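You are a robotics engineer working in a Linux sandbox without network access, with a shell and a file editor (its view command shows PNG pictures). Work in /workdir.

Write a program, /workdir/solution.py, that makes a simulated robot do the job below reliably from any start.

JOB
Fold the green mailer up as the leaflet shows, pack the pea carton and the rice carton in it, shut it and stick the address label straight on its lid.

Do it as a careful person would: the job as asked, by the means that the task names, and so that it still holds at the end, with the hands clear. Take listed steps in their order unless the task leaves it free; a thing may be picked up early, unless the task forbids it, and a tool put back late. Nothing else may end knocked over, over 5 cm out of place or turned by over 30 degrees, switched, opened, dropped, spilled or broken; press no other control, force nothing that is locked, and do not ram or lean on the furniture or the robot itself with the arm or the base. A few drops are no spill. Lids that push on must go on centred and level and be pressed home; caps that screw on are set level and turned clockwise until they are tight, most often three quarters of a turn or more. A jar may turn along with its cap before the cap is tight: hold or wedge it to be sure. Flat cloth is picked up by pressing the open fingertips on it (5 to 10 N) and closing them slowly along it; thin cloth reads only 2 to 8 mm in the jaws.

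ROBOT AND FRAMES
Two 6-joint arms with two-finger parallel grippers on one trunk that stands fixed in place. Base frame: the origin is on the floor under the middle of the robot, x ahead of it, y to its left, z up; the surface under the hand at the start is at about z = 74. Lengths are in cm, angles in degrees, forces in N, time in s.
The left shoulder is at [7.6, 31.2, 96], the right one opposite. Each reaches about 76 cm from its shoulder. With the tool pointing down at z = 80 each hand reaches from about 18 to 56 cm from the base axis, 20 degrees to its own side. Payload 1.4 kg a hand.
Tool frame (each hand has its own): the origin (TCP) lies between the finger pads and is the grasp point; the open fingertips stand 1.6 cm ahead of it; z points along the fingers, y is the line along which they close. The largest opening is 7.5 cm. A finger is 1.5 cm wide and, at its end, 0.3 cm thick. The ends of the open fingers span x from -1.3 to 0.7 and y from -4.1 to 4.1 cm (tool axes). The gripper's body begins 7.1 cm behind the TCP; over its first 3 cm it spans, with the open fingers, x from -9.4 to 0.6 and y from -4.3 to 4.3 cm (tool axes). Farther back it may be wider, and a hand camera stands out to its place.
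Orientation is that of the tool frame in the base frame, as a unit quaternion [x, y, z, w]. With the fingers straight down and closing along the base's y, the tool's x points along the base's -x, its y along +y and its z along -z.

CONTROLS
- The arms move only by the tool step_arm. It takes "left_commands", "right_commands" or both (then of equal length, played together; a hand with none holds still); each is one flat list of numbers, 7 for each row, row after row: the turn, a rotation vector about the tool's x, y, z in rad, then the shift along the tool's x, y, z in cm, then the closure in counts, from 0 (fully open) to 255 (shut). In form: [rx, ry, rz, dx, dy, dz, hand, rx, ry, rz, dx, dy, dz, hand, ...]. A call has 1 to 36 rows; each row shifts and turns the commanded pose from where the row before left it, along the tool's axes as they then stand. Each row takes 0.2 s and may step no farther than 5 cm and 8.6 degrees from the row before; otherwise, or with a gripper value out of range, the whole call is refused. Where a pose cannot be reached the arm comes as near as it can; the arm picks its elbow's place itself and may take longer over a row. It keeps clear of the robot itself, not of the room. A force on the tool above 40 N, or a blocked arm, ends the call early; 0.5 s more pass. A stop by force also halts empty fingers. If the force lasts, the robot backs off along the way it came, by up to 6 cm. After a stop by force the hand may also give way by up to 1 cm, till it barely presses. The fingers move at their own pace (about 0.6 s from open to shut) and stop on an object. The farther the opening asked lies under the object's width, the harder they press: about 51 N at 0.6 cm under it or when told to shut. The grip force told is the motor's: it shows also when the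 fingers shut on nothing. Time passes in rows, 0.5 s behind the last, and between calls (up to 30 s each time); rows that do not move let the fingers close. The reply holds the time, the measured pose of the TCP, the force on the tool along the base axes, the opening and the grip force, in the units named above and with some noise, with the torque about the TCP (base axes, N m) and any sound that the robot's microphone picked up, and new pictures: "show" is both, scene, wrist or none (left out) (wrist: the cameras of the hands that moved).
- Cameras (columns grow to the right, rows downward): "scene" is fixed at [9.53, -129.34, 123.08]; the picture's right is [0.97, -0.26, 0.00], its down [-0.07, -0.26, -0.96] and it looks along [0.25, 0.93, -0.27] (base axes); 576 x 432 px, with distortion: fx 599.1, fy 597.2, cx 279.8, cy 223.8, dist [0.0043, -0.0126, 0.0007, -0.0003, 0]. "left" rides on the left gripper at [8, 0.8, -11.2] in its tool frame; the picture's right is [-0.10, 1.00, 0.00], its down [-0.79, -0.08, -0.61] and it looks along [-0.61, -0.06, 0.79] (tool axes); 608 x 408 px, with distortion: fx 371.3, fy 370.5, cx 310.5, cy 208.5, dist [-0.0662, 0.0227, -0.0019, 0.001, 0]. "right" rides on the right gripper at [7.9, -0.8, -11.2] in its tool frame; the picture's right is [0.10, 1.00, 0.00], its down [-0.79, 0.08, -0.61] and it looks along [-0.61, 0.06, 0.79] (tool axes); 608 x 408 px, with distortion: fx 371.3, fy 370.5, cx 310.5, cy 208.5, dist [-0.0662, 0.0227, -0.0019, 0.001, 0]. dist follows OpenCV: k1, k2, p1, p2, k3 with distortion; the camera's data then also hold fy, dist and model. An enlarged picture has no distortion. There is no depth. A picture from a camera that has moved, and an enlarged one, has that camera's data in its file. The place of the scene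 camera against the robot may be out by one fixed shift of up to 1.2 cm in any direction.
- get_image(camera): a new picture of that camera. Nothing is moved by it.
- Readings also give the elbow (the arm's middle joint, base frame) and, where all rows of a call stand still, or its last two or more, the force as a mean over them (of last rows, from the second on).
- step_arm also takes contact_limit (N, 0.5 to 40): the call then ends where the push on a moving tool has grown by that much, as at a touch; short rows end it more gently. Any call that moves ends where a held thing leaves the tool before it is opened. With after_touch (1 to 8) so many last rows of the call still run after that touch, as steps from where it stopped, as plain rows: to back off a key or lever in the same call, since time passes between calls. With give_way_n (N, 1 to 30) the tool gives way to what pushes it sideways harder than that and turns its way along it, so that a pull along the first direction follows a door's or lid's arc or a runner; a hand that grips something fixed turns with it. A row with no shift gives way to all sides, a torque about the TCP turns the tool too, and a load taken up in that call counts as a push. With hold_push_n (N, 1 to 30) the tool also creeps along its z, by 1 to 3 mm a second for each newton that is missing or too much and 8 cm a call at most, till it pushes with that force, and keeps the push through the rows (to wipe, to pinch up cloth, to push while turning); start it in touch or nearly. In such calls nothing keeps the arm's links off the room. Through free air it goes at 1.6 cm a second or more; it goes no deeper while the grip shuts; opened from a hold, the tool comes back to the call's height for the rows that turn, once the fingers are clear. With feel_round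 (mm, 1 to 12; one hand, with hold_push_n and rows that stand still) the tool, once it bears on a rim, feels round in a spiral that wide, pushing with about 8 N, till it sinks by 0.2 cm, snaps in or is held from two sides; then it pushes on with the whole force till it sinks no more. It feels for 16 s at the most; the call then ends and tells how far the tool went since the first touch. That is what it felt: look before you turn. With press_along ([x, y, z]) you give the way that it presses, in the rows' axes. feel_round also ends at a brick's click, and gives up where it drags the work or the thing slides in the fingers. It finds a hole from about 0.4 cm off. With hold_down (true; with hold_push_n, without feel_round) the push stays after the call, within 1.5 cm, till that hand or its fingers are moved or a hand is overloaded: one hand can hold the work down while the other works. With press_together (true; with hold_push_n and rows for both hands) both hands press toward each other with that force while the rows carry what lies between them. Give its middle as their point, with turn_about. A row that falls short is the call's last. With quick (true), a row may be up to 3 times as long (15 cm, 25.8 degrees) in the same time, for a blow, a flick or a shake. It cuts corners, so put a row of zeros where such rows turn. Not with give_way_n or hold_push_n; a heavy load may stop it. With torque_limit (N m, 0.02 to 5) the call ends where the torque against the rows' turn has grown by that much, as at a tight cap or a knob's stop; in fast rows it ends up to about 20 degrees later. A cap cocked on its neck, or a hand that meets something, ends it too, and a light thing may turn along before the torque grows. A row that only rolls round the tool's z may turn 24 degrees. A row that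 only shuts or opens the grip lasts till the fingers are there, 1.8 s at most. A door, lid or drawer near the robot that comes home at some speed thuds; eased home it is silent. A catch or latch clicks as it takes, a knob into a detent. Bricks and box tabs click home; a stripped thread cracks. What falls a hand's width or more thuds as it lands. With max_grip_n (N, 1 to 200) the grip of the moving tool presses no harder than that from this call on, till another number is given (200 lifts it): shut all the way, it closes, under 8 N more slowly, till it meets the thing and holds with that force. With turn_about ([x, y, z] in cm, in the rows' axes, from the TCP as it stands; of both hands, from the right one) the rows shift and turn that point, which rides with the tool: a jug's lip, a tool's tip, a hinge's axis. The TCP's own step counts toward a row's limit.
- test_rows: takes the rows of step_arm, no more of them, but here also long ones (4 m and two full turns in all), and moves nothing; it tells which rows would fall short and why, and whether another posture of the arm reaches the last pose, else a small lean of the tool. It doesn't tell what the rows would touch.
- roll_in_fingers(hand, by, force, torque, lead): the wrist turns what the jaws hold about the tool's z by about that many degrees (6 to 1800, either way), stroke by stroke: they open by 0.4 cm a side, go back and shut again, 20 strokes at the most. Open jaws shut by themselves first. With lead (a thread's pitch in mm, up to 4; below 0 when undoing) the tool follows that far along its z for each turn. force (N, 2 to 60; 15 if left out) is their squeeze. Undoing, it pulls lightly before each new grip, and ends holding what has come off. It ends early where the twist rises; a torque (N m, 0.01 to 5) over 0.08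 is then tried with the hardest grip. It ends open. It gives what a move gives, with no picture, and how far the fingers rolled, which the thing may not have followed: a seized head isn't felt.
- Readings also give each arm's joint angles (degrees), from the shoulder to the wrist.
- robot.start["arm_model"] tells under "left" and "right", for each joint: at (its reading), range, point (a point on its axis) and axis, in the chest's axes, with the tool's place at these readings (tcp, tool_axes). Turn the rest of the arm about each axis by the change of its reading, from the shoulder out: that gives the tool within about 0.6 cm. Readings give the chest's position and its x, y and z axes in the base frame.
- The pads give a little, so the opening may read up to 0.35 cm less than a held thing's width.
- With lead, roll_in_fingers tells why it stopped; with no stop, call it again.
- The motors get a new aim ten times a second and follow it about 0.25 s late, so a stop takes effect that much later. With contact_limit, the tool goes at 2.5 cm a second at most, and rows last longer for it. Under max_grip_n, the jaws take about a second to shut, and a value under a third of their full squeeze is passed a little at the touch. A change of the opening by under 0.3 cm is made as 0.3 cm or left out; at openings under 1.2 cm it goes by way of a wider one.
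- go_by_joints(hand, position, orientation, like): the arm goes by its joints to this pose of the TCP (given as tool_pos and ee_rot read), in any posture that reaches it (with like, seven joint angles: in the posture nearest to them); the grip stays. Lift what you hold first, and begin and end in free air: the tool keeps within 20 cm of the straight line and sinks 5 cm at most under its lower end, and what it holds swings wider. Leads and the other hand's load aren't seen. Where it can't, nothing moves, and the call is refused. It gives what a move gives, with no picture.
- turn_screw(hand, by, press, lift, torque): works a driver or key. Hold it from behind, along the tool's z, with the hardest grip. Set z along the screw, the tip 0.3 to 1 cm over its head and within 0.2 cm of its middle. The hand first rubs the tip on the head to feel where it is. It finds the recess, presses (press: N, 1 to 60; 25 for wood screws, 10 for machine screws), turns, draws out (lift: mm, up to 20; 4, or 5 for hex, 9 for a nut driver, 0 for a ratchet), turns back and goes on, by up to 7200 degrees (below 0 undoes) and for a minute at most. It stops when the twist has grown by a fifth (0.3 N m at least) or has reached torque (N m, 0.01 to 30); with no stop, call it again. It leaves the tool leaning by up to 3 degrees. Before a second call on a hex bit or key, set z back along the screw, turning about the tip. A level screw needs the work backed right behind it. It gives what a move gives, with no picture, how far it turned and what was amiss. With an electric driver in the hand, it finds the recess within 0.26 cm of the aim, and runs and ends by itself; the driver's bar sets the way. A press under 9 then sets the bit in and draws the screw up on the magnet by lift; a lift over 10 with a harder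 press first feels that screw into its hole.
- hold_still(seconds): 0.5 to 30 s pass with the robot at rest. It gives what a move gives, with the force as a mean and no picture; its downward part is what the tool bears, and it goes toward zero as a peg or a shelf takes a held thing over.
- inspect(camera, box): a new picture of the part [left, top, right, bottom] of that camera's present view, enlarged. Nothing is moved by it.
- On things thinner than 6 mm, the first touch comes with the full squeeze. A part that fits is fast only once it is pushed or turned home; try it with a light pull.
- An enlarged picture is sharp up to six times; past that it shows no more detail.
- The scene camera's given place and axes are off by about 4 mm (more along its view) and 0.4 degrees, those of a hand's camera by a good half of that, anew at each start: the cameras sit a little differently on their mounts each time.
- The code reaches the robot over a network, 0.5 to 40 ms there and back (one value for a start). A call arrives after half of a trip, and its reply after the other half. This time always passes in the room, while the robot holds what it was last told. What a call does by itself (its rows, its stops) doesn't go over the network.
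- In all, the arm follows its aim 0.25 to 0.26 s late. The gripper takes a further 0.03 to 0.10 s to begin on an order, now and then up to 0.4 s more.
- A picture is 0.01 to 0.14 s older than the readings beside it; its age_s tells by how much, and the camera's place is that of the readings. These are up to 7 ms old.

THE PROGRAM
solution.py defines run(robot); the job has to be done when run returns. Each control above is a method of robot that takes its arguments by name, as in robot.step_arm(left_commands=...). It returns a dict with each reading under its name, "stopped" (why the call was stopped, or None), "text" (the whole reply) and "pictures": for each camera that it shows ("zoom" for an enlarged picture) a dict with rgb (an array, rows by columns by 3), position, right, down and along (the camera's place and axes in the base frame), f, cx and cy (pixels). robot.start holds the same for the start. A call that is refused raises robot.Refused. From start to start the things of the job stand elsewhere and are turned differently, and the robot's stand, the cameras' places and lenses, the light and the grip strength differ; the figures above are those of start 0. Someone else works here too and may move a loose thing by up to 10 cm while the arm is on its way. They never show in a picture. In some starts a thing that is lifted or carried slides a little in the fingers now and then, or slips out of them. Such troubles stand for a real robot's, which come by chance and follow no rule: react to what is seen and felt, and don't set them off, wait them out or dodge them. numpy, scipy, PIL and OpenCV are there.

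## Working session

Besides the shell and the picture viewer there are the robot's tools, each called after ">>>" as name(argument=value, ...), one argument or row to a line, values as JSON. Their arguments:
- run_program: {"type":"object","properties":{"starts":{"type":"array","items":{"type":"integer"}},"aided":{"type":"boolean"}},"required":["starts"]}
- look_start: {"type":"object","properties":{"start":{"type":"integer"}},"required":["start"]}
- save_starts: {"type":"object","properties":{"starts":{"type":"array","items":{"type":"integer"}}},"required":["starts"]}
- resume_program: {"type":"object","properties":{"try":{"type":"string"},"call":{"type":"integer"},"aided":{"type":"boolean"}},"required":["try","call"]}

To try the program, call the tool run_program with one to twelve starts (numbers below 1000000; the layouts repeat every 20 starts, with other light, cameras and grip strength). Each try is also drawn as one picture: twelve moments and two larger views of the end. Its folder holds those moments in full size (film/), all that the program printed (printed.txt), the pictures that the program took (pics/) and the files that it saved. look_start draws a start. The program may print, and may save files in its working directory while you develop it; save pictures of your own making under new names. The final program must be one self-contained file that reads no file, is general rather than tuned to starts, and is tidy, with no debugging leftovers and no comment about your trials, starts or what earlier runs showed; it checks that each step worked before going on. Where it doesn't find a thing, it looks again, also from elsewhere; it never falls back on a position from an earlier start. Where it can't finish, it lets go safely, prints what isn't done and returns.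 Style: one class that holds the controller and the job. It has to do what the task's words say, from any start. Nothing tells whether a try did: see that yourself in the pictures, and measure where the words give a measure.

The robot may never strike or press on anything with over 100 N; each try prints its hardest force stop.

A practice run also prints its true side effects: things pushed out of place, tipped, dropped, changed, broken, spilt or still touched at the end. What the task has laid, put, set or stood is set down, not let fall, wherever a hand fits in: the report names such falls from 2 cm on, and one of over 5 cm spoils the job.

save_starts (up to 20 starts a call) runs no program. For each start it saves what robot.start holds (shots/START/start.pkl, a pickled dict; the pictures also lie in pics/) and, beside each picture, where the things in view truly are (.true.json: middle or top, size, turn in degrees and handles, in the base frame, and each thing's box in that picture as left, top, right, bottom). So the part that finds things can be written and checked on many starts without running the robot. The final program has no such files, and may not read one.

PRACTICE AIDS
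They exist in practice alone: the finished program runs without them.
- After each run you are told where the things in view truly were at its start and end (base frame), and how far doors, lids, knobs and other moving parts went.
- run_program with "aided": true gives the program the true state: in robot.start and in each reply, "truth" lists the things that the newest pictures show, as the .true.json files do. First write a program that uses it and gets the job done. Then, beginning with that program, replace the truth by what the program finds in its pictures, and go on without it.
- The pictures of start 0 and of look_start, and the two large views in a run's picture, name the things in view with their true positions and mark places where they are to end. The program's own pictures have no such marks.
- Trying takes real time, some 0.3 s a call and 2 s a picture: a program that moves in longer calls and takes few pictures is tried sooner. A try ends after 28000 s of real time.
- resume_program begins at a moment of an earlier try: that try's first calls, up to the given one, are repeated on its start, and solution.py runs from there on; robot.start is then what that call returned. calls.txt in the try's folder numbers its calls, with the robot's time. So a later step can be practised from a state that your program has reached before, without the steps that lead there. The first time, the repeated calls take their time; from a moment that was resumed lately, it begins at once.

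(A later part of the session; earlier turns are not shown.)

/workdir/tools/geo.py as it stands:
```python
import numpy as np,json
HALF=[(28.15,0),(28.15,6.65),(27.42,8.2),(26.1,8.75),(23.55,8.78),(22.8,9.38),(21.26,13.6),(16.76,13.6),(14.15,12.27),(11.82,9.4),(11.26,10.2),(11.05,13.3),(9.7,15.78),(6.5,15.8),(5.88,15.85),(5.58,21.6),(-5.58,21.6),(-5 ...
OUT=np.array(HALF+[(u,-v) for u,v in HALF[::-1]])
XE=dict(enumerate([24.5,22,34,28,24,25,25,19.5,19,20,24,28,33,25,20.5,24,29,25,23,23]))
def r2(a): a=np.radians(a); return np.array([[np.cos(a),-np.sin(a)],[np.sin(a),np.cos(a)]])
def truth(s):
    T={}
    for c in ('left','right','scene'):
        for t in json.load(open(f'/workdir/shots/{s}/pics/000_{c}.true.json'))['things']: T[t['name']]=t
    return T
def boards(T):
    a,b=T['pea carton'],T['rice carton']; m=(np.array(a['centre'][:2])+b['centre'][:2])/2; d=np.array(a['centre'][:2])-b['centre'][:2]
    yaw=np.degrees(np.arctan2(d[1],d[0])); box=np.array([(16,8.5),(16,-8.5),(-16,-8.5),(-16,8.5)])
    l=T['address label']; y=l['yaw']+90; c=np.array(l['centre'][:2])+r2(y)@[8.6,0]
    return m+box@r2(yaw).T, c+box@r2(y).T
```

```bash
cd /workdir; wc -l src/*.py tools/devtail.py tools/dry2.py; cat src/a_head.py
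```

```text
   182 src/a_head.py
   257 src/b_ctrl.py
   348 src/c_vis.py
   394 src/d_fold.py
   314 src/e_pack.py
     2 src/z_run.py
    97 tools/devtail.py
    91 tools/dry2.py
  1685 total
"""Fold the green mailer up, pack the two cartons in it, shut it and stick the label on its lid.

Lengths are in cm, angles in degrees and forces in N. Most moves are given in the mailer's frame:
the origin lies on the table under the middle of its base, u points to the lid and v to the left.
They are written for the right hand and are mirrored for the left one.
"""
import re

import cv2
import numpy as np
from scipy.spatial.transform import Rotation

HANDS = ('left', 'right')
TABLE = 74.0
MIRROR = np.diag([1.0, -1.0, 1.0])

# The six joints: stiffness in N m/rad, the friction and the sag that a command has to lead by,
# and the most that they may turn in a row without making the arm ring.
JOINTS = [0, 1, 3, 4, 5, 6]
STIFFNESS = np.array([70, 75, 80, 11, 11, 10.0])
FRICTION = np.radians([0.21, 0.6, 0.5, 0.32, 0.38, 0.32])
SAG = np.radians([0, 0.05, -0.22, 0, 0, 0])
PACE = np.radians([8, 8, 9, 13, 13, 15])

# The calibration: for each arm six joint zeros, its camera's mount and the tool's shift in the home
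# posture; then the scene camera's pose. These are their spreads before anything is seen.
HOME = np.radians([0, 28, 82, 70, 90, 0])
SLOT = {'left': 0, 'right': 15, 'scene': 30}
SPREAD = np.array(2 * [0.6, 0.7, 0.8, 3, 1.8, 3, 0.2, 0.2, 0.2, 0.25, 0.25, 0.25, 0.15, 0.15, 0.15]
                  + [0.8, 0.8, 0.8, 0.4, 0.4, 0.4])

CARD_COLOUR = np.array([79.0, 117.0, 89.0])
CARTON = (9.5, 5.4, 2.8)
BOARD = (32.0, 17.0)
FEEDER_TOP = 8.4
LID_TOP = 5.6


def vec(*values):
    return np.array(values, float)


def sind(angle):
    return np.sin(np.radians(angle))


def cosd(angle):
    return np.cos(np.radians(angle))


def turn(axis, angle):
    """Matrix of a turn about a unit axis."""
    x, y, z = axis
    cross = np.array([[0, -z, y], [z, 0, -x], [-y, x, 0]], float)
    return np.eye(3) + sind(angle) * cross + (1 - cosd(angle)) * cross @ cross


def rx(angle):
    return turn((1, 0, 0), angle)


def ry(angle):
    return turn((0, 1, 0), angle)


def rz(angle):
    return turn((0, 0, 1), angle)


def spin(degrees):
    """Matrix of a rotation vector in degrees."""
    size = np.linalg.norm(degrees)
    return turn(degrees / size, size) if size > 1e-9 else np.eye(3)


def rotvec(matrix):
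    """Rotation vector of a matrix, in radians."""
    sine = vec(matrix[2, 1] - matrix[1, 2], matrix[0, 2] - matrix[2, 0], matrix[1, 0] - matrix[0, 1]) / 2
    size = np.linalg.norm(sine)
    if size < 1e-4:
        return Rotation.from_matrix(matrix).as_rotvec()
    return sine * np.arctan2(size, (np.trace(matrix) - 1) / 2) / size


def lean(forward=0.0, inward=0.0, yaw=0.0):
    """A hand that points down, turned by yaw (0: it closes along v), then tilted in and forward."""
    return ry(-forward) @ rx(inward) @ rz(yaw) @ np.diag([-1.0, 1.0, -1.0])


def via(point, axes, width=0.0, finger=0, rows=1, force=(0, 0, 0), tip=1.6):
    """A waypoint for the middle of the fingertips, or for the pad of the finger at tool y = +-1."""
    return dict(point=vec(*point), axes=axes, width=width, rows=rows, force=vec(*force),
                offset=vec(0, finger * width / 2, tip))


def face(outline):
    """The corners of a flat outline, points along its rim and the rim's direction at each."""
    corners = np.array([(u, v, 0) for u, v in outline], float)
    if np.cross(corners, np.roll(corners, -1, 0)).sum() < 0:
        corners = corners[::-1]
    points, along = [], []
    for a, b in zip(corners, np.roll(corners, -1, 0)):
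        length = np.linalg.norm(b - a)
        count = max(1, round(length / 0.7))
        points += [a + (b - a) * (i + 0.5) / count for i in range(count)]
        along += [(b - a) / length] * count
    return corners, np.array(points), np.array(along)


def rectangle(u0, u1, v0, v1):
    return [(u0, v0), (u1, v0), (u1, v1), (u0, v1)]


def blank():
    """The mailer's panels, lying flat: name -> (parent, point on the crease, its axis, face)."""
    def both_halves(half):
        return face(half + [(u, -v) for u, v in half[::-1]])

    panels = {
        'base': (None, vec(6.15, 0, 0), (0, 1, 0), face(rectangle(-6.15, 6.15, -10.3, 10.3))),
        'front': ('base', vec(-6.15, 0, 0), (0, 1, 0),
                  both_halves([(-10.45, 0.4), (-10.8, 0.9), (-11.48, 1.15), (-11.48, 10), (-6.15, 10)])),
        'back': ('base', vec(6.15, 0, 0), (0, -1, 0), face(rectangle(6.15, 11.5, -10, 10))),
        'lid': ('back', vec(11.5, 0, 0), (0, -1, 0), face(rectangle(11.5, 23.5, -9.3, 9.3))),
        'flap': ('lid', vec(23.5, 0, 0), (0, -1, 0),
                 both_halves([(28.15, 6.65), (27.42, 8.2), (26.1, 8.75), (23.5, 8.78)]))}
    ear = [(6.45, 10), (11.26, 10), (11.05, 13.3), (9.7, 15.78), (6.5, 15.79)]
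    wing = [(11.82, 9.3), (22.8, 9.3), (21.26, 13.6), (16.76, 13.6), (14.15, 12.27), (12.36, 10.73)]
    for side, sign in (('left ', 1), ('right ', -1)):
        for name, parent, crease, outline in (
                ('back ear', 'back', 10, ear),
                ('front ear', 'front', 10, [(-u, v) for u, v in ear]),
                ('wall', 'base', 10.3, rectangle(-6.2, 6.2, 10.3, 15.7)),
                ('top', side + 'wall', 15.7, rectangle(-5.87, 5.87, 15.7, 16.3)),
                ('inner', side + 'top', 16.3, [(-5.86, 16.3), (5.86, 16.3), (5.58, 21.5), (-5.58, 21.5)]),
                ('wing', 'lid', 9.3, wing)):
            panels[side + name] = (parent, vec(0, sign * crease, 0), (sign, 0, 0),
                                   face([(u, sign * v) for u, v in outline]))
    return panels


PANELS = blank()
CARTON_FACES = [(axes, offset, face(rectangle(-a / 2, a / 2, -b / 2, b / 2))) for axes, offset, a, b in (
    (np.eye(3), vec(0, 0, CARTON[2] / 2), CARTON[0], CARTON[1]),
    (rx(90), vec(0, CARTON[1] / 2, 0), CARTON[0], CARTON[2]),
    (rx(90), vec(0, -CARTON[1] / 2, 0), CARTON[0], CARTON[2]),
    (ry(90), vec(CARTON[0] / 2, 0, 0), CARTON[2], CARTON[1]),
    (ry(90), vec(-CARTON[0] / 2, 0, 0), CARTON[2], CARTON[1]))]
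CONTENTS_FACE = face(rectangle(-5.2, 5.4, -7.8, 7.8))
# The label's origin is the middle of the line where its loose end bends.
LABEL_FACE = face(rectangle(0, 6.15, -5, 5))
LABEL_END = face(rectangle(-3.05, 0, -5, 5))

# Where a hand waits: with its camera over the mailer, or out of the other hand's way.
PARK = via((-3, -19, 19), lean(8, 5, 80), 7.5)
ASIDE = via((-4, -25, 17), lean(10, 16, 75), 7.5)


class MailerJob:
    """The controller of both arms, the vision and the steps of the job."""

    def __init__(self, robot):
        self.robot = robot
        self.reading = robot.start
        self.chain = {hand: self.read_chain(hand) for hand in HANDS}
        self.calibration = np.zeros(len(SPREAD))
        self.covariance = np.diag(SPREAD ** 2)
        self.gain = {camera: np.ones(3) for camera in SLOT}
        self.scene = robot.start['pictures']['scene']
        self.mailer = dict(x=42.0, y=0.0, z=0.15, yaw=0.0)
        self.loose = {}
        self.found = {}
        self.edge = None
        self.carrying = None
        self.heard = ''
        self.work, self.other = 'right', 'left'
        self.set_frame(self.mailer)
        self.aim, self.sent, self.joints, self.lead, self.friction, self.last = {}, {}, {}, {}, {}, {}
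        self.unsure = set()
        for hand in HANDS:
            self.restart(hand)
```

```bash
cd /workdir; cat src/b_ctrl.py
```

```text
    # ------------------------------------------------------------------ kinematics

    def read_chain(self, hand):
        model, chest = self.robot.start['arm_model'][hand], vec(*self.robot.start['chest position'])
        axes = np.array(model['axis'], float)[JOINTS]
        return dict(at=np.radians(model['at'])[JOINTS], range=np.radians(model['range'])[JOINTS],
                    points=np.array(model['point'])[JOINTS] + chest, tcp=chest + model['tcp'],
                    axes=axes / np.linalg.norm(axes, axis=1)[:, None],
                    tool=Rotation.from_matrix(np.array(model['tool_axes']).T).as_matrix())

    def forward(self, hand, joints):
        """The tool's place and axes, and a point and the axis of each joint."""
        chain = self.chain[hand]
        turned, shift, points, axes = np.eye(3), np.zeros(3), [], []
        for point, axis, angle in zip(chain['points'], chain['axes'], np.degrees(joints - chain['at'])):
            points.append(turned @ point + shift)
            axes.append(turned @ axis)
            step = turn(axis, angle)
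            shift = shift + turned @ (point - step @ point)
            turned = turned @ step
        return turned @ chain['tcp'] + shift, turned @ chain['tool'], np.array(points), np.array(axes)

    def inverse(self, hand, place, tool, joints, lead=0.0):
        """Joints that come nearest to a pose, and how far short they fall in cm and in degrees."""
        limits = self.chain[hand]['range'] + (self.zeros(hand) - lead)[:, None]
        low = limits[:, 0] + np.radians([3, 3, 15, 2.5, 3, 3])
        high = limits[:, 1] - np.radians([3, 3, 3, 2.5, 3, 3])
        joints, place = np.clip(joints, low, high), place - self.shift(hand)
        for _ in range(30):
            at, axes, points, joint_axes = self.forward(hand, joints)
            error = np.r_[place - at, 6 * rotvec(tool @ axes.T)]
            jacobian = np.vstack([np.cross(joint_axes, at - points).T, 6 * joint_axes.T])
            damping = (0.2 + 12 * min(np.linalg.norm(error), 1)) * np.eye(6)
            for _ in range(2):
                step = np.linalg.solve(jacobian.T @ jacobian + damping, jacobian.T @ error)
                blocked = ((joints <= low) & (step < 0)) | ((joints >= high) & (step > 0))
                if not blocked.any():
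                    break
                jacobian[:, blocked] = 0
            size = np.abs(step).max()
            joints = np.clip(joints + step * 0.3 / max(size, 0.3), low, high)
            if size < 2e-3:
                break
        return joints, np.linalg.norm(error[:3]), np.degrees(np.linalg.norm(error[3:]) / 6)

    def shortfall(self, hand, waypoint):
        """How badly the arm misses a waypoint, and the joints that it would take."""
        goal = self.in_base(hand, waypoint)
        way = goal['place'] - self.chain[hand]['points'][0]
        joints = np.r_[np.arctan2(way[1], way[0]) * self.chain[hand]['axes'][0][2], HOME[1:]]
        for _ in range(4):
            joints, cm, degrees = self.inverse(hand, goal['place'], goal['axes'], joints)
        return cm + degrees / 3, joints

    def zeros(self, hand):
        return np.radians(self.calibration[SLOT[hand]:SLOT[hand] + 6])

    def shift(self, hand):
        """What has to be added to the tool's place that the true joints give."""
        drift = self.forward(hand, HOME + self.zeros(hand))[0] - self.forward(hand, HOME)[0]
        return self.calibration[SLOT[hand] + 12:SLOT[hand] + 15] - drift

    def slopes(self, hand, joints):
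        """How the tool shifts, in cm, and turns for a degree at each joint."""
        tcp, _, points, axes = self.forward(hand, joints + self.zeros(hand))
        return np.vstack([np.radians(np.cross(axes, tcp - points)).T, axes.T])

    def read_joints(self, hand):
        return np.radians(self.reading[hand + '_joint angles'])[JOINTS]

    def read_pose(self, hand):
        return vec(*self.reading[hand + '_tool_pos']), Rotation.from_quat(self.reading[hand + '_ee_rot']).as_matrix()

    def pose(self, hand):
        """Where the tool truly is: its reading, corrected by the calibration."""
        place, axes = self.read_pose(hand)
        read = self.forward(hand, self.read_joints(hand))
        true = self.forward(hand, self.read_joints(hand) + self.zeros(hand))
        return place + true[0] - read[0] + self.shift(hand), true[1] @ read[1].T @ axes

    # ------------------------------------------------------------------ motion

    def set_frame(self, thing, z=0.0):
        self.origin, self.axes = vec(thing['x'], thing['y'], TABLE + z), rz(thing['yaw'])

    def use(self, hand):
        self.work, self.other = hand, HANDS[hand == 'left']

    def in_base(self, hand, waypoint):
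        if 'place' in waypoint:
            return waypoint
        side = MIRROR if hand == 'left' else np.eye(3)
        axes, offset = self.axes @ side @ waypoint['axes'] @ side, side @ waypoint['offset']
        return dict(waypoint, axes=axes, offset=offset, force=self.axes @ side @ waypoint['force'],
                    place=self.origin + self.axes @ side @ waypoint['point'] - axes @ offset)

    def local(self, hand, point):
        """A point of the base frame in the terms of this hand's waypoints."""
        return (MIRROR if hand == 'left' else np.eye(3)) @ self.axes.T @ (point - self.origin)

    def tip(self, hand=None):
        """Where the point of the hand is that its last waypoint was given for."""
        hand = hand or self.work
        place, axes = self.pose(hand)
        return self.local(hand, place + axes @ self.aim[hand]['offset'])

    def width(self, hand=None):
        return self.reading[(hand or self.work) + '_width']

    def restart(self, hand, sent=None):
        """Plan on from where the hand stands."""
        place, axes = self.pose(hand)
        before = self.aim.get(hand, dict(width=self.width(hand), offset=vec(0, 0, 1.6)))
        self.aim[hand] = dict(before, place=place, axes=axes, force=np.zeros(3), rows=1)
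        self.sent[hand] = sent or self.read_pose(hand)
        self.joints[hand] = self.last[hand] = self.read_joints(hand) + self.zeros(hand)
        self.lead[hand], self.friction[hand] = np.zeros(6), np.zeros(6)
        self.unsure.add(hand)

    def command(self, hand, goal):
        """The pose to ask for so that the soft arm comes to the goal and pushes with its force."""
        joints = self.inverse(hand, goal['place'], goal['axes'], self.joints[hand], self.lead[hand])[0]
        place, axes, points, joint_axes = self.forward(hand, joints)
        levers = np.cross(joint_axes, place + axes @ goal['offset'] - points)
        spring = levers @ goal['force'] / 100 / STIFFNESS
        spring /= max(1, np.linalg.norm(spring @ levers) / 8.5, np.linalg.norm(spring @ joint_axes) / 0.26)
        self.friction[hand] = np.clip(self.friction[hand] + (joints + spring - self.last[hand]) / 0.007, -1, 1)
        self.joints[hand], self.last[hand] = joints, joints + spring
        self.lead[hand] = spring + self.friction[hand] * FRICTION + SAG
        return self.forward(hand, joints + self.lead[hand] - self.zeros(hand))[:2]

    def plan(self, ways):
        """Rows for each hand, the pose that each row asks for and the waypoint that it leads to."""
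        rows, poses, leads_to = {hand: [] for hand in ways}, {hand: [] for hand in ways}, []
        for index in range(max(len(way) for way in ways.values())):
            count, legs = 1, {}
            for hand, way in ways.items():
                start, end = self.aim[hand], way[min(index, len(way) - 1)]
                twist = np.degrees(rotvec(start['axes'].T @ end['axes']))
                legs[hand], self.aim[hand] = (start, end, twist), end
                shift = end['place'] - start['place']
                lands = (end['place'] + end['axes'] @ end['offset'])[2] < TABLE + 1.3
                count = int(np.ceil(max(count, end['rows'] if index < len(way) else 1, np.linalg.norm(twist) / 7,
                                        np.linalg.norm(shift) / 3, -shift[2] * lands / 0.7,
                                        np.linalg.norm(end['force'] - start['force']) / 5)))
            for part in np.arange(1, count + 1) / count:
                steps, before = {}, dict(self.last)
                for hand, (start, end, twist) in legs.items():
                    goal = {key: start[key] + part * (end[key] - start[key])
                            for key in ('place', 'width', 'offset', 'force')}
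                    place, axes = self.command(hand, dict(goal, axes=start['axes'] @ spin(part * twist)))
                    steps[hand] = (place - self.sent[hand][0], rotvec(self.sent[hand][1].T @ axes),
                                   round(255 * (1 - np.clip(goal['width'], 0, 7.5) / 7.5)))
                split = 1 + int(max(max(np.linalg.norm(shift) / 4.8, np.linalg.norm(twist) / 0.145,
                                        (np.abs(self.last[hand] - before[hand]) / PACE).max())
                                    for hand, (shift, twist, _) in steps.items()))
                leads_to += [index] * split
                for hand, (shift, twist, closure) in steps.items():
                    for _ in range(split):
                        place, axes = self.sent[hand]
                        rows[hand].append([*twist / split, *axes.T @ shift / split, closure])
                        self.sent[hand] = place + shift / split, axes @ spin(np.degrees(twist / split))
                        poses[hand].append(self.sent[hand])
        return rows, poses, leads_to

    def move(self, work=(), other=(), grip=None, resumed=0, **named):
        """Take the hands through their waypoints together.

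        After a jolt a hand that holds the work presses again, a little less, and the move goes on more
        slowly. Raises RuntimeError where that doesn't help.
        """
        named = {**named, **{hand: way for hand, way in ((self.work, work), (self.other, other)) if way}}
        ways = {hand: [self.in_base(hand, point) for point in way] for hand, way in named.items()}
        rows, poses, leads_to = self.plan(ways)
        for first in range(0, len(leads_to), 36):
            order = {hand + '_commands': np.ravel(rows[hand][first:first + 36]).tolist() for hand in ways}
            self.reading = self.robot.step_arm(show='none', **order, **({'max_grip_n': grip} if grip else {}))
            self.heard += self.reading['text']
            stopped = self.reading['stopped']
            short = re.search(r'out of reach.*?row (\d+)', self.reading['text'])
            if not stopped and not short:
                continue
            holding = {hand: self.aim[hand] for hand in HANDS if hand not in ways}
            row = short if not stopped else re.search(r'row (\d+)', stopped)
            row = min(first + (int(row.group(1)) - 1 if row else 0), len(leads_to) - 1)
            for hand in ways:
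                self.restart(hand, None if stopped else poses[hand][row])
                self.aim[hand]['width'] = 7.5 * (1 - rows[hand][row][6] / 255)
            for hand in holding if stopped else ():
                self.restart(hand)
            if resumed > 2 or stopped and ('blocked' in stopped or 'left the tool' in stopped and self.carrying):
                raise RuntimeError(stopped or 'a pose is out of reach')
            for hand, aim in holding.items():
                if stopped and aim['force'].any():
                    self.move(resumed=resumed + 1, **{hand: [dict(aim, rows=5, force=0.85 * aim['force'])]})
            index = leads_to[row] + (not stopped)
            if index <= leads_to[-1]:
                rest = {hand: way[min(index, len(way) - 1):] for hand, way in ways.items()}
                self.move(grip=grip, resumed=resumed + 1,
                          **{hand: [dict(way[0], rows=way[0]['rows'] + 2)] + way[1:] for hand, way in rest.items()})
            return

    def both(self, way):
        self.move(left=way, right=way)

    def wait(self, seconds):
        self.reading = self.robot.hold_still(seconds=seconds)

    def resync(self):
        """In free air, give each hand whose commanded pose is in doubt an absolute one."""
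        for hand in sorted(self.unsure):
            place, axes = self.read_pose(hand)
            place = place + vec(0, 0, 0.5)
            try:
                self.reading = self.robot.go_by_joints(
                    hand=hand, position=place.tolist(), like=list(self.reading[hand + '_joint angles']),
                    orientation=Rotation.from_matrix(axes).as_quat().tolist())
            except self.robot.Refused:
                continue
            self.restart(hand, (place, axes))
            self.unsure.discard(hand)

    def rise(self, hand, height=14.0, back=0.0, width=None):
        """Waypoints that take the push off a hand, draw it back along its fingers and lift it."""
        place, axes = self.pose(hand)
        here = dict(self.aim[hand], place=place, axes=axes, force=np.zeros(3), rows=3)
        here['width'] = here['width'] if width is None else width
        place = place - back * axes[:, 2] + vec(0, 0, 1.5)
        high = vec(place[0], place[1], max(place[2], TABLE + height))
        return [here, dict(here, place=place, rows=2), dict(here, place=high, rows=1)]

    def park(self):
        """Take both hands up beside the mailer, from where their cameras see it."""
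        x, y, yaw = (self.mailer[key] for key in ('x', 'y', 'yaw'))
        self.set_frame(dict(x=np.clip(x, 36, 44), y=np.clip(y, -12, 12), yaw=np.clip(yaw, -8, 8)))
        self.both([PARK])
        self.resync()
        self.set_frame(self.mailer)

    def retreat(self):
        """Let go of whatever is pinched and get clear of the work."""
        for _ in range(2):
            try:
                self.move(grip=200, **{hand: self.rise(hand, 19, 4, min(7.5, self.width(hand) + 1.5))
                                       for hand in HANDS})
                self.carrying = None
                return self.park()
            except (RuntimeError, self.robot.Refused):
                for hand in HANDS:
                    self.restart(hand)

    def press(self, hand, point, axes, force, above=9.0):
        """Come down on a point with shut fingers and keep pushing on it."""
        point = vec(*point)
        self.move(**{hand: [via(point + (0, 0, above), axes), via(point + (0, 0, 2), axes)]})
        self.move(**{hand: [via(point, axes, rows=3), via(point, axes, rows=5, force=(0, 0, -force))]})
```

```bash
cd /workdir; cat src/c_vis.py
```

```text
    # ------------------------------------------------------------------ vision

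    def view(self, camera, picture=None):
        """A picture, undistorted and white-balanced on the card, with its calibrated camera."""
        if picture is None and camera == 'scene':
            picture = self.zoom(self.origin + self.axes @ vec(5, 0, 5), 31)
        elif picture is None:
            picture = self.robot.get_image(camera=camera)['pictures'][camera]
        lens = np.array([[picture['f'], 0, picture['cx']],
                         [0, picture.get('fy', picture['f']), picture['cy']], [0, 0, 1]], float)
        rgb = picture['rgb']
        if np.any(picture.get('dist', 0)):
            rgb = cv2.undistort(rgb, lens, vec(*picture['dist']))
        rgb = cv2.GaussianBlur(rgb.astype(np.float32), (0, 0), 0.9) + 4
        card = (rgb[..., 1] > 1.2 * rgb[..., 0]) & (rgb[..., 1] > 1.1 * rgb[..., 2])
        if card.sum() > 4000:
            gain = CARD_COLOUR / np.median(rgb[card], axis=0)
            self.gain[camera] = gain / gain.mean()
        red, green, blue = np.moveaxis(rgb * self.gain[camera].astype(np.float32), -1, 0)
        warmth, light = (red - blue) / (red + blue), (red + green + blue) / 3
        wood = warmth > 0.18
        view = dict(camera=camera, lens=lens, warmth=warmth, greenness=(green - red) / (green + red),
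                    blueness=(blue - green) / (blue + green), maps={},
                    light=light / np.median(light[wood] if wood.sum() > 4000 else light))
        return dict(view, **self.camera_pose(camera, picture))

    def zoom(self, point, radius):
        """An enlarged picture of the scene camera's view round a point."""
        scene, way = self.scene, point - self.scene['position']
        scale = scene['f'] / max(way @ scene['along'], 30)
        height, width = scene['rgb'].shape[:2]
        half = vec(1, height / width) * min(radius * scale, width / 2)
        middle = vec(scene['cx'], scene['cy']) + scale * vec(way @ scene['right'], way @ scene['down'])
        middle = np.clip(middle, half, vec(width, height) - half)
        box = [int(value) for value in (*(middle - half), *(middle + half))]
        return self.robot.inspect(camera='scene', box=box)['pictures']['zoom']

    def camera_pose(self, camera, picture):
        """The camera's true pose, and how a shift and a turn of it depend on the calibration."""
        place = vec(*picture['position'])
        axes = Rotation.from_matrix(np.array([picture['right'], picture['down'], picture['along']]).T).as_matrix()
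        slot, jacobian = SLOT[camera], np.zeros((6, len(SPREAD)))
        if camera == 'scene':
            error = self.calibration[slot:slot + 6]
            jacobian[:, slot:slot + 6] = np.eye(6)
            place = place + error[:3]
            return dict(place=place, axes=spin(error[3:]) @ axes, pivot=place, jacobian=jacobian,
                        noise=np.repeat([0.05, 0.02], 3))
        (read_place, read_axes), (tcp, tool) = self.read_pose(camera), self.pose(camera)
        mount = self.calibration[slot + 6:slot + 12]
        place = tcp + tool @ (read_axes.T @ (place - read_place) + mount[:3])
        jacobian[:, slot:slot + 6] = self.slopes(camera, self.read_joints(camera))
        jacobian[:3, slot:slot + 6] -= self.slopes(camera, HOME)[:3]
        jacobian[:3, slot + 12:slot + 15] = np.eye(3)
        jacobian[:3, slot + 6:slot + 9] = jacobian[3:, slot + 9:slot + 12] = tool
        jacobian[:3, slot + 9:slot + 12] = np.radians(np.cross(tool.T, tcp - place)).T
        return dict(place=place, axes=tool @ spin(mount[3:]) @ read_axes.T @ axes, pivot=tcp, jacobian=jacobian,
                    noise=np.repeat([0.1, 0.25], 3))

    @staticmethod
    def colours(view, kind):
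        """Maps of a view: above 0 on the thing's colour; and 1 on it, -1 beside it, 0 where it may be hidden."""
        if kind not in view['maps']:
            warmth, light, greenness = view['warmth'], view['light'], view['greenness']
            if kind == 'mailer':
                inside = np.minimum(greenness - 0.04, -2 * view['blueness'] - 0.04)
            elif kind == 'rice':
                inside = np.minimum(warmth - 0.35, greenness + 0.14)
            elif kind == 'pea':
                inside = np.min([0.155 - warmth, warmth - 0.02, (light - 0.8) / 4, 0.05 - greenness], axis=0)
            else:
                inside = np.minimum(0.09 - warmth, (light - 1.1) / 6)
            if kind != 'mailer':
                inside = cv2.morphologyEx(cv2.medianBlur(inside, 3), cv2.MORPH_CLOSE, np.ones((13, 13), np.uint8))
            clear = (warmth > 0.165) | (light > 0.95) | (kind == 'label')
            if kind != 'mailer':
                clear |= greenness > 0.1
            view['maps'][kind] = inside, np.where(inside > 0, 1, -1.0 * clear).astype(np.float32)
        return view['maps'][kind]

    @staticmethod
    def project(view, points, error=np.zeros(6)):
        """Pixels of points, for the camera shifted and turned about its pivot by error."""
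        turned = spin(error[3:])
        place = view['pivot'] + error[:3] + turned @ (view['place'] - view['pivot'])
        seen = (points - place) @ (turned @ view['axes'] @ view['lens'].T)
        return np.clip(seen[..., :2] / np.maximum(seen[..., 2:], 1e-3), -3000, 3000)

    @staticmethod
    def sample(image, pixels, outside=0.0):
        pixels = pixels.astype(np.float32)
        return cv2.remap(image, pixels[..., 0], pixels[..., 1], cv2.INTER_LINEAR,
                         borderMode=cv2.BORDER_CONSTANT, borderValue=outside)

    @staticmethod
    def faces(kind, state):
        """The flat faces of a thing as (axes, origin, face)."""
        axes = rz(state['yaw']) @ ry(state.get('pitch', 0)) @ rx(state.get('roll', 0))
        origin = vec(state['x'], state['y'], TABLE + state['z'])
        if kind == 'label':
            return [(axes, origin, LABEL_FACE), (axes @ ry(state.get('bend', 0)), origin, LABEL_END)]
        if kind != 'mailer':
            return [(axes @ turned, origin + axes @ offset, flat) for turned, offset, flat in CARTON_FACES]
        placed = {None: (axes, origin)}
        for name, (parent, point, axis, _) in PANELS.items():
            axes, origin = placed[parent]
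            folded = turn(axis, state.get(name, 0))
            placed[name] = axes @ folded, origin + axes @ (point - folded @ point)
        return [(*placed[name], panel[3]) for name, panel in PANELS.items()]

    def silhouette(self, view, faces, error=np.zeros(6)):
        mask = np.zeros(view['light'].shape, np.uint8)
        for axes, origin, (corners, _, _) in faces:
            pixels = self.project(view, corners @ axes.T + origin, error)
            cv2.fillPoly(mask, [(8 * pixels).astype(np.int32)], 1, shift=3)
        return mask

    def cover(self, views, kind, state):
        """Areas in cm2 of the thing's outline in the views that have its colour, and that clearly have not."""
        faces, areas = self.faces(kind, state), np.zeros(2)
        for view in views:
            evidence = self.colours(view, kind)[1][self.silhouette(view, faces) > 0]
            scale = np.linalg.norm(faces[0][1] - view['place']) / view['lens'][0, 0]
            areas += scale ** 2 * vec((evidence > 0).sum(), (evidence < 0).sum())
        return areas

    def locate(self, views, state, span, swing):
        """Try the mailer at all places within span and all turns within swing; give the best."""
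        faces, centre = self.faces('mailer', state), vec(state['x'], state['y'], 0)
        points = np.vstack([(0.8 * flat[1] + 0.2 * flat[0].mean(0)) @ axes.T + origin for axes, origin, flat in faces])
        points = points[::1 + len(points) // 160] - centre
        steps = np.arange(-span, span + 0.1, 1.5)
        shifts = np.array([(x, y, 0) for x in steps for y in steps])
        best = -np.inf, state
        for angle in np.arange(-swing, swing + 0.1, 6):
            tried = (points @ rz(angle).T + centre)[None] + shifts[:, None]
            score = -0.003 * np.linalg.norm(shifts, axis=1) - 0.0003 * abs(angle)
            for view in views:
                score += self.sample(self.colours(view, 'mailer')[1], self.project(view, tried)).mean(1)
            x, y, _ = centre + shifts[score.argmax()]
            if score.max() > best[0]:
                best = score.max(), dict(state, x=x, y=y, yaw=state['yaw'] + angle)
        return best[1]

    def patches(self, view, kind, z):
        """Small patches of a carton's or the label's colour on the table, as states; the largest first."""
        xs, ys = np.arange(self.edge + 2, self.edge + 42, 0.25), np.arange(-66, 66, 0.25)
        grid = np.stack([*np.meshgrid(xs, ys), np.full((len(ys), len(xs)), TABLE + z + 0.7 * (kind != 'label'))], -1)
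        evidence = self.sample(self.colours(view, kind)[1], self.project(view, grid))
        count, parts = cv2.connectedComponents(cv2.morphologyEx(np.uint8(evidence > 0), cv2.MORPH_OPEN, np.ones((5, 5))))
        patches = []
        for part in (np.uint8(parts == index) for index in range(1, count)):
            ring = evidence[cv2.dilate(part, np.ones((13, 13))) > cv2.dilate(part, np.ones((5, 5)))]
            if 8 < part.sum() / 16 < 130 and (ring < 0).mean() > 0.4:
                centre, size, yaw = cv2.minAreaRect(np.float32(grid[part > 0][:, :2]))
                yaw = (yaw + 45) % 90 - 45 if kind == 'label' else yaw + 90 * (size[1] > size[0])
                x, y, _ = vec(*centre, 0) - rz(yaw) @ vec(1.55 * (kind == 'label'), 0, 0)
                patches.append((part.sum(), dict(x=x, y=y, z=z, yaw=yaw)))
        return [state for _, state in sorted(patches, key=lambda patch: -patch[0])]

    def edge_offsets(self, view, kind, faces, error, reach):
        """For each rim point on the outline: how far out, in cm, the picture shows the thing's edge."""
        sides = [np.sign((view['place'] - origin) @ axes[:, 2]) for axes, origin, _ in faces]
        skin = 0.15 * (kind == 'mailer')

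        def rim(placed):
            return np.vstack([flat[1] @ axes.T + origin + skin * side * axes[:, 2]
                              for (axes, origin, flat), side in zip(placed, sides)])

        points = rim(faces)
        pixels = self.project(view, points, error)
        along = np.vstack([side * flat[2] @ axes.T for (axes, _, flat), side in zip(faces, sides)])
        along = self.project(view, points + 0.05 * along, error) - pixels
        normals = along[:, ::-1] * (-1, 1) / (np.linalg.norm(along, axis=1, keepdims=True) + 1e-9)
        scale = view['lens'][0, 0] / np.linalg.norm(points - view['place'], axis=1)

        def outward(image, distances, outside=0.0):
            return self.sample(image, pixels[:, None] + normals[:, None] * distances[..., None], outside)

        mask = self.silhouette(view, faces, error).astype(np.float32)
        on_outline = (outward(mask, 1.5 + scale[:, None] * vec(0.15, 0.45), 1.0) < 0.3).all(1)
        inside, evidence = self.colours(view, kind)
        distances = np.maximum(reach * scale, 5)[:, None] * np.linspace(-1, 1, 41)
        margin = np.maximum(0.2 * scale, 2.5)[:, None]
        level = outward(inside, distances)
        edge = ((level[:, :-1] > 0) & (level[:, 1:] <= 0) & (outward(evidence, distances - margin)[:, :-1] > 0.9)
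                & (outward(evidence, distances + margin)[:, 1:] < -0.9))
        each, nearest = np.arange(len(points)), np.where(edge, np.abs(distances[:, :-1]), 1e9).argmin(1)
        share = level[each, nearest] / (level[each, nearest] - level[each, nearest + 1] + 1e-9)
        offsets = (distances[each, nearest] + share * (distances[:, 1] - distances[:, 0])) / scale
        seen = on_outline & edge[each, nearest]

        def moved(placed, camera_error):
            return (((self.project(view, rim(placed), camera_error) - pixels) * normals).sum(1) / scale)[seen]

        return offsets[seen], moved

    def fit(self, views, kind, state, free, learn=False):
        """Fit the thing's outline to the views. free: the numbers of its state that may change -> their spread.

        Gives the new state, the spread that is left in those numbers and how many rim points agree.
        With learn, what the views tell about the cameras and the arms goes into the calibration.
        """
        names, count = list(free), len(free)
        jacobian = np.vstack([view['jacobian'] for view in views])
        cameras = jacobian @ self.covariance @ jacobian.T + np.diag(np.hstack([view['noise'] for view in views]) ** 2)
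        prior = np.diag(np.r_[1 / vec(*free.values()) ** 2, np.zeros(len(cameras))])
        prior[count:, count:] = np.linalg.inv(cameras)
        start = np.r_[[state.get(name, 0) for name in names], np.zeros(len(cameras))]
        values, nudge = start.copy(), 0.05
        for reach in (5, 5, 4, 3) * learn + (2.5, 2, 1.5, 1, 0.7, 0.5, 0.4, 0.4):
            state = dict(state, **dict(zip(names, values)))
            faces = self.faces(kind, state)
            nudged = [self.faces(kind, dict(state, **{name: state[name] + nudge})) for name in names]
            normal, gradient, agreeing = prior.copy(), prior @ (start - values), 0
            for index, view in enumerate(views):
                slot = slice(count + 6 * index, count + 6 * index + 6)
                offsets, moved = self.edge_offsets(view, kind, faces, values[slot], reach)
                slopes = np.zeros((len(values), len(offsets)))
                slopes[:count] = [moved(placed, values[slot]) / nudge for placed in nudged]
                slopes[slot] = [moved(faces, values[slot] + nudge * unit) / nudge for unit in np.eye(6)]
                weights = 1 / (1 + (offsets / (0.3 * reach)) ** 2) / (0.1 + 0.3 * reach) ** 2
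                normal += (slopes * weights) @ slopes.T
                gradient += slopes @ (weights * offsets)
                agreeing += (np.abs(offsets) < 0.2).sum()
            values = values + np.linalg.solve(normal, gradient)
        left = np.linalg.inv(normal)
        if learn and agreeing > 120:
            gain = self.covariance @ jacobian.T @ prior[count:, count:]
            self.calibration = self.calibration + gain @ values[count:]
            self.covariance = self.covariance - gain @ (cameras - left[count:, count:]) @ gain.T
        return dict(state, **dict(zip(names, values))), dict(zip(names, np.sqrt(np.diag(left)))), agreeing

    def see_mailer(self, views, angles, span=12, swing=30, learn=False):
        """Update the mailer's pose, and the creases in angles (name -> least and greatest angle)."""
        if self.mailer.get('left inner', 0) > 60:
            contents = [(rz(self.mailer['yaw']), vec(self.mailer['x'], self.mailer['y'], TABLE + z), CONTENTS_FACE)
                        for z in (0.3, 3.1, LID_TOP)]
            for view in views:
                evidence = self.colours(view, 'mailer')[1]
                evidence[(self.silhouette(view, contents) > 0) & (evidence < 0)] = 0

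        def score(state):
            return self.cover(views, 'mailer', state) @ (1, -1)

        guesses = [dict(self.mailer, base=0)]
        if 5 < self.mailer.get('back', 0) < 60:
            guesses.append(dict(self.mailer, base=self.mailer['back']))
        moved = max((self.locate(views, guess, span, swing) for guess in guesses), key=score)
        state = max(guesses, key=score)
        if np.hypot(moved['x'] - state['x'], moved['y'] - state['y']) > 2 or abs(moved['yaw'] - state['yaw']) > 7:
            state = max(state, moved, key=score)
        for name in 2 * list(angles):
            tried = np.r_[state.get(name, 0), np.arange(angles[name][0], angles[name][1] + 1, 10)]
            state[name] = max(tried, key=lambda angle: score(dict(state, **{name: angle}))
                              - 0.04 * abs(angle - self.mailer.get(name, 0)))
        free = dict(x=5, y=5, yaw=10, **dict.fromkeys([*angles, *['base', 'back'] * (state['base'] > 0)], 10))
        state, _, agreeing = self.fit(views, 'mailer', state, free, learn)
        green, missing = self.cover(views, 'mailer', state)
        if agreeing <= 120 if learn else agreeing < 40 or missing > 0.4 * green:
            return False
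        self.mailer = dict(state, yaw=(state['yaw'] + 180) % 360 - 180)
        self.set_frame(self.mailer)
        return True

    def look(self, **expected):
        """Park the hands and measure the mailer, with the creases that the present step may have changed.

        Where it isn't seen, look again from higher up. A blank that has rocked back is tipped down again.
        """
        self.mailer.update(expected)
        self.park()
        for higher in (None, via((-8, -16, 26), lean(0, 0, 20), 7.5), via((2, -22, 28), lean(10, 0, 60), 7.5), None):
            if higher:
                self.both([higher, dict(higher, rows=3)])
            if not self.see_mailer([self.view(camera) for camera in SLOT], self.loose, *((21, 60) if higher else ())):
                continue
            if self.mailer['base'] < 5:
                return
            pressing = lean(10, 20, 80)
            self.move(right=[via((1.5, -18.5, 9), pressing), via((1.5, -18.5, 0.3), pressing, rows=12),
                             via((1.5, -18.5, 0.3), pressing, rows=3, force=(0, 0, -3)),
                             via((1.5, -18.5, 3), pressing, rows=4)])
            self.park()
        raise RuntimeError('the mailer is not to be seen')

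    def glance(self):
        """Measure the mailer from where the hands are; keep its last pose if it is hidden."""
        self.see_mailer([self.view(self.work), self.view('scene')], {}, 3, 6)

    def see_thing(self, views, kind, guess):
        """A carton or the label near the guess, or None."""
        state, doubt, agreeing = self.fit(views, kind, guess, dict(x=3, y=3, yaw=15, z=0.1))
        coloured, missing = self.cover(views, kind, state)
        sure = agreeing >= 18 and max(doubt['x'], doubt['y']) < 0.5
        return state if sure and coloured > 25 and missing < 0.25 * coloured else None

    def look_down_at(self, hand, x, y):
        """A view from this hand of a place on the table. The arm keeps away from the table's ends."""
        choices = []
        for yaw in range(0, 91, 30):
            self.set_frame(dict(x=x, y=y, yaw=yaw if hand == 'left' else -yaw))
            for back in (4.5, 9, 15):
                point = self.in_base(hand, via((-back, 0, 21), lean(1.2 * (back - 4.5)), 7.5))
                miss, joints = self.shortfall(hand, point)
                choices.append((miss + 0.005 * yaw + 0.1 * back + max(0, 0.9 - joints[2]) * 3
                                + 0.3 * max(0, abs(point['place'][1]) - 42), point))
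        point = min(choices, key=lambda choice: choice[0])[1]
        self.move(**{hand: [point, point]})
        return self.view(hand)

    def find(self, kind):
        """Look for a carton or the label: where it was last seen, then all over its side of the table."""
        hand, side, z = ('right', -1, FEEDER_TOP) if kind == 'label' else ('left', 1, 0.9 + CARTON[2] / 2)
        places = [(self.edge + ahead, side * y) for ahead, y in ((17, 36), (29, 34), (8, 36), (20, 48), (20, 20))]
        places[:0] = [(self.found[name]['x'], self.found[name]['y']) for name in (kind, 'pea' * (kind == 'rice'))
                      if name in self.found]
        for x, y in places:
            view = self.look_down_at(hand, x, y)
            for patch in self.patches(view, kind, z)[:2]:
                state = self.see_thing([view], kind, patch)
                if not state:
                    closer = self.look_down_at(hand, patch['x'], patch['y'])
                    state = next(filter(None, (self.see_thing([closer], kind, again)
                                               for again in self.patches(closer, kind, z))), None)
                if state:
                    self.found[kind] = state
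                    return state
        raise RuntimeError(f'the {kind} is not to be seen')

    def find_table_edge(self, views):
        """The x of the table's front edge, where the warm wood ends."""
        xs = np.arange(12, 44, 0.25)
        grid = np.array([[(x, y, TABLE) for y in np.arange(-36, 37, 1.5)] for x in xs])
        steps = []
        for view in views:
            pixels = self.project(view, grid)
            warmth = self.sample(view['warmth'], pixels, np.nan)
            card = self.sample(view['greenness'], pixels) > 0
            gripper = (self.sample(view['light'], pixels) < 0.8) & (warmth < 0.15) & (pixels[..., 1] > 150)
            warmth[card | gripper] = np.nan
            steps.append(np.clip(warmth[6:] - warmth[:-6], -0.1, 0.1))
        steps = np.hstack(steps)
        score = np.nansum(steps, 1) / (np.isfinite(steps).sum(1) + 20)
        if score.max() < 0.025:
            return xs[0]
        return float(np.median(xs[3:-3][score > 0.8 * score.max()]))
```

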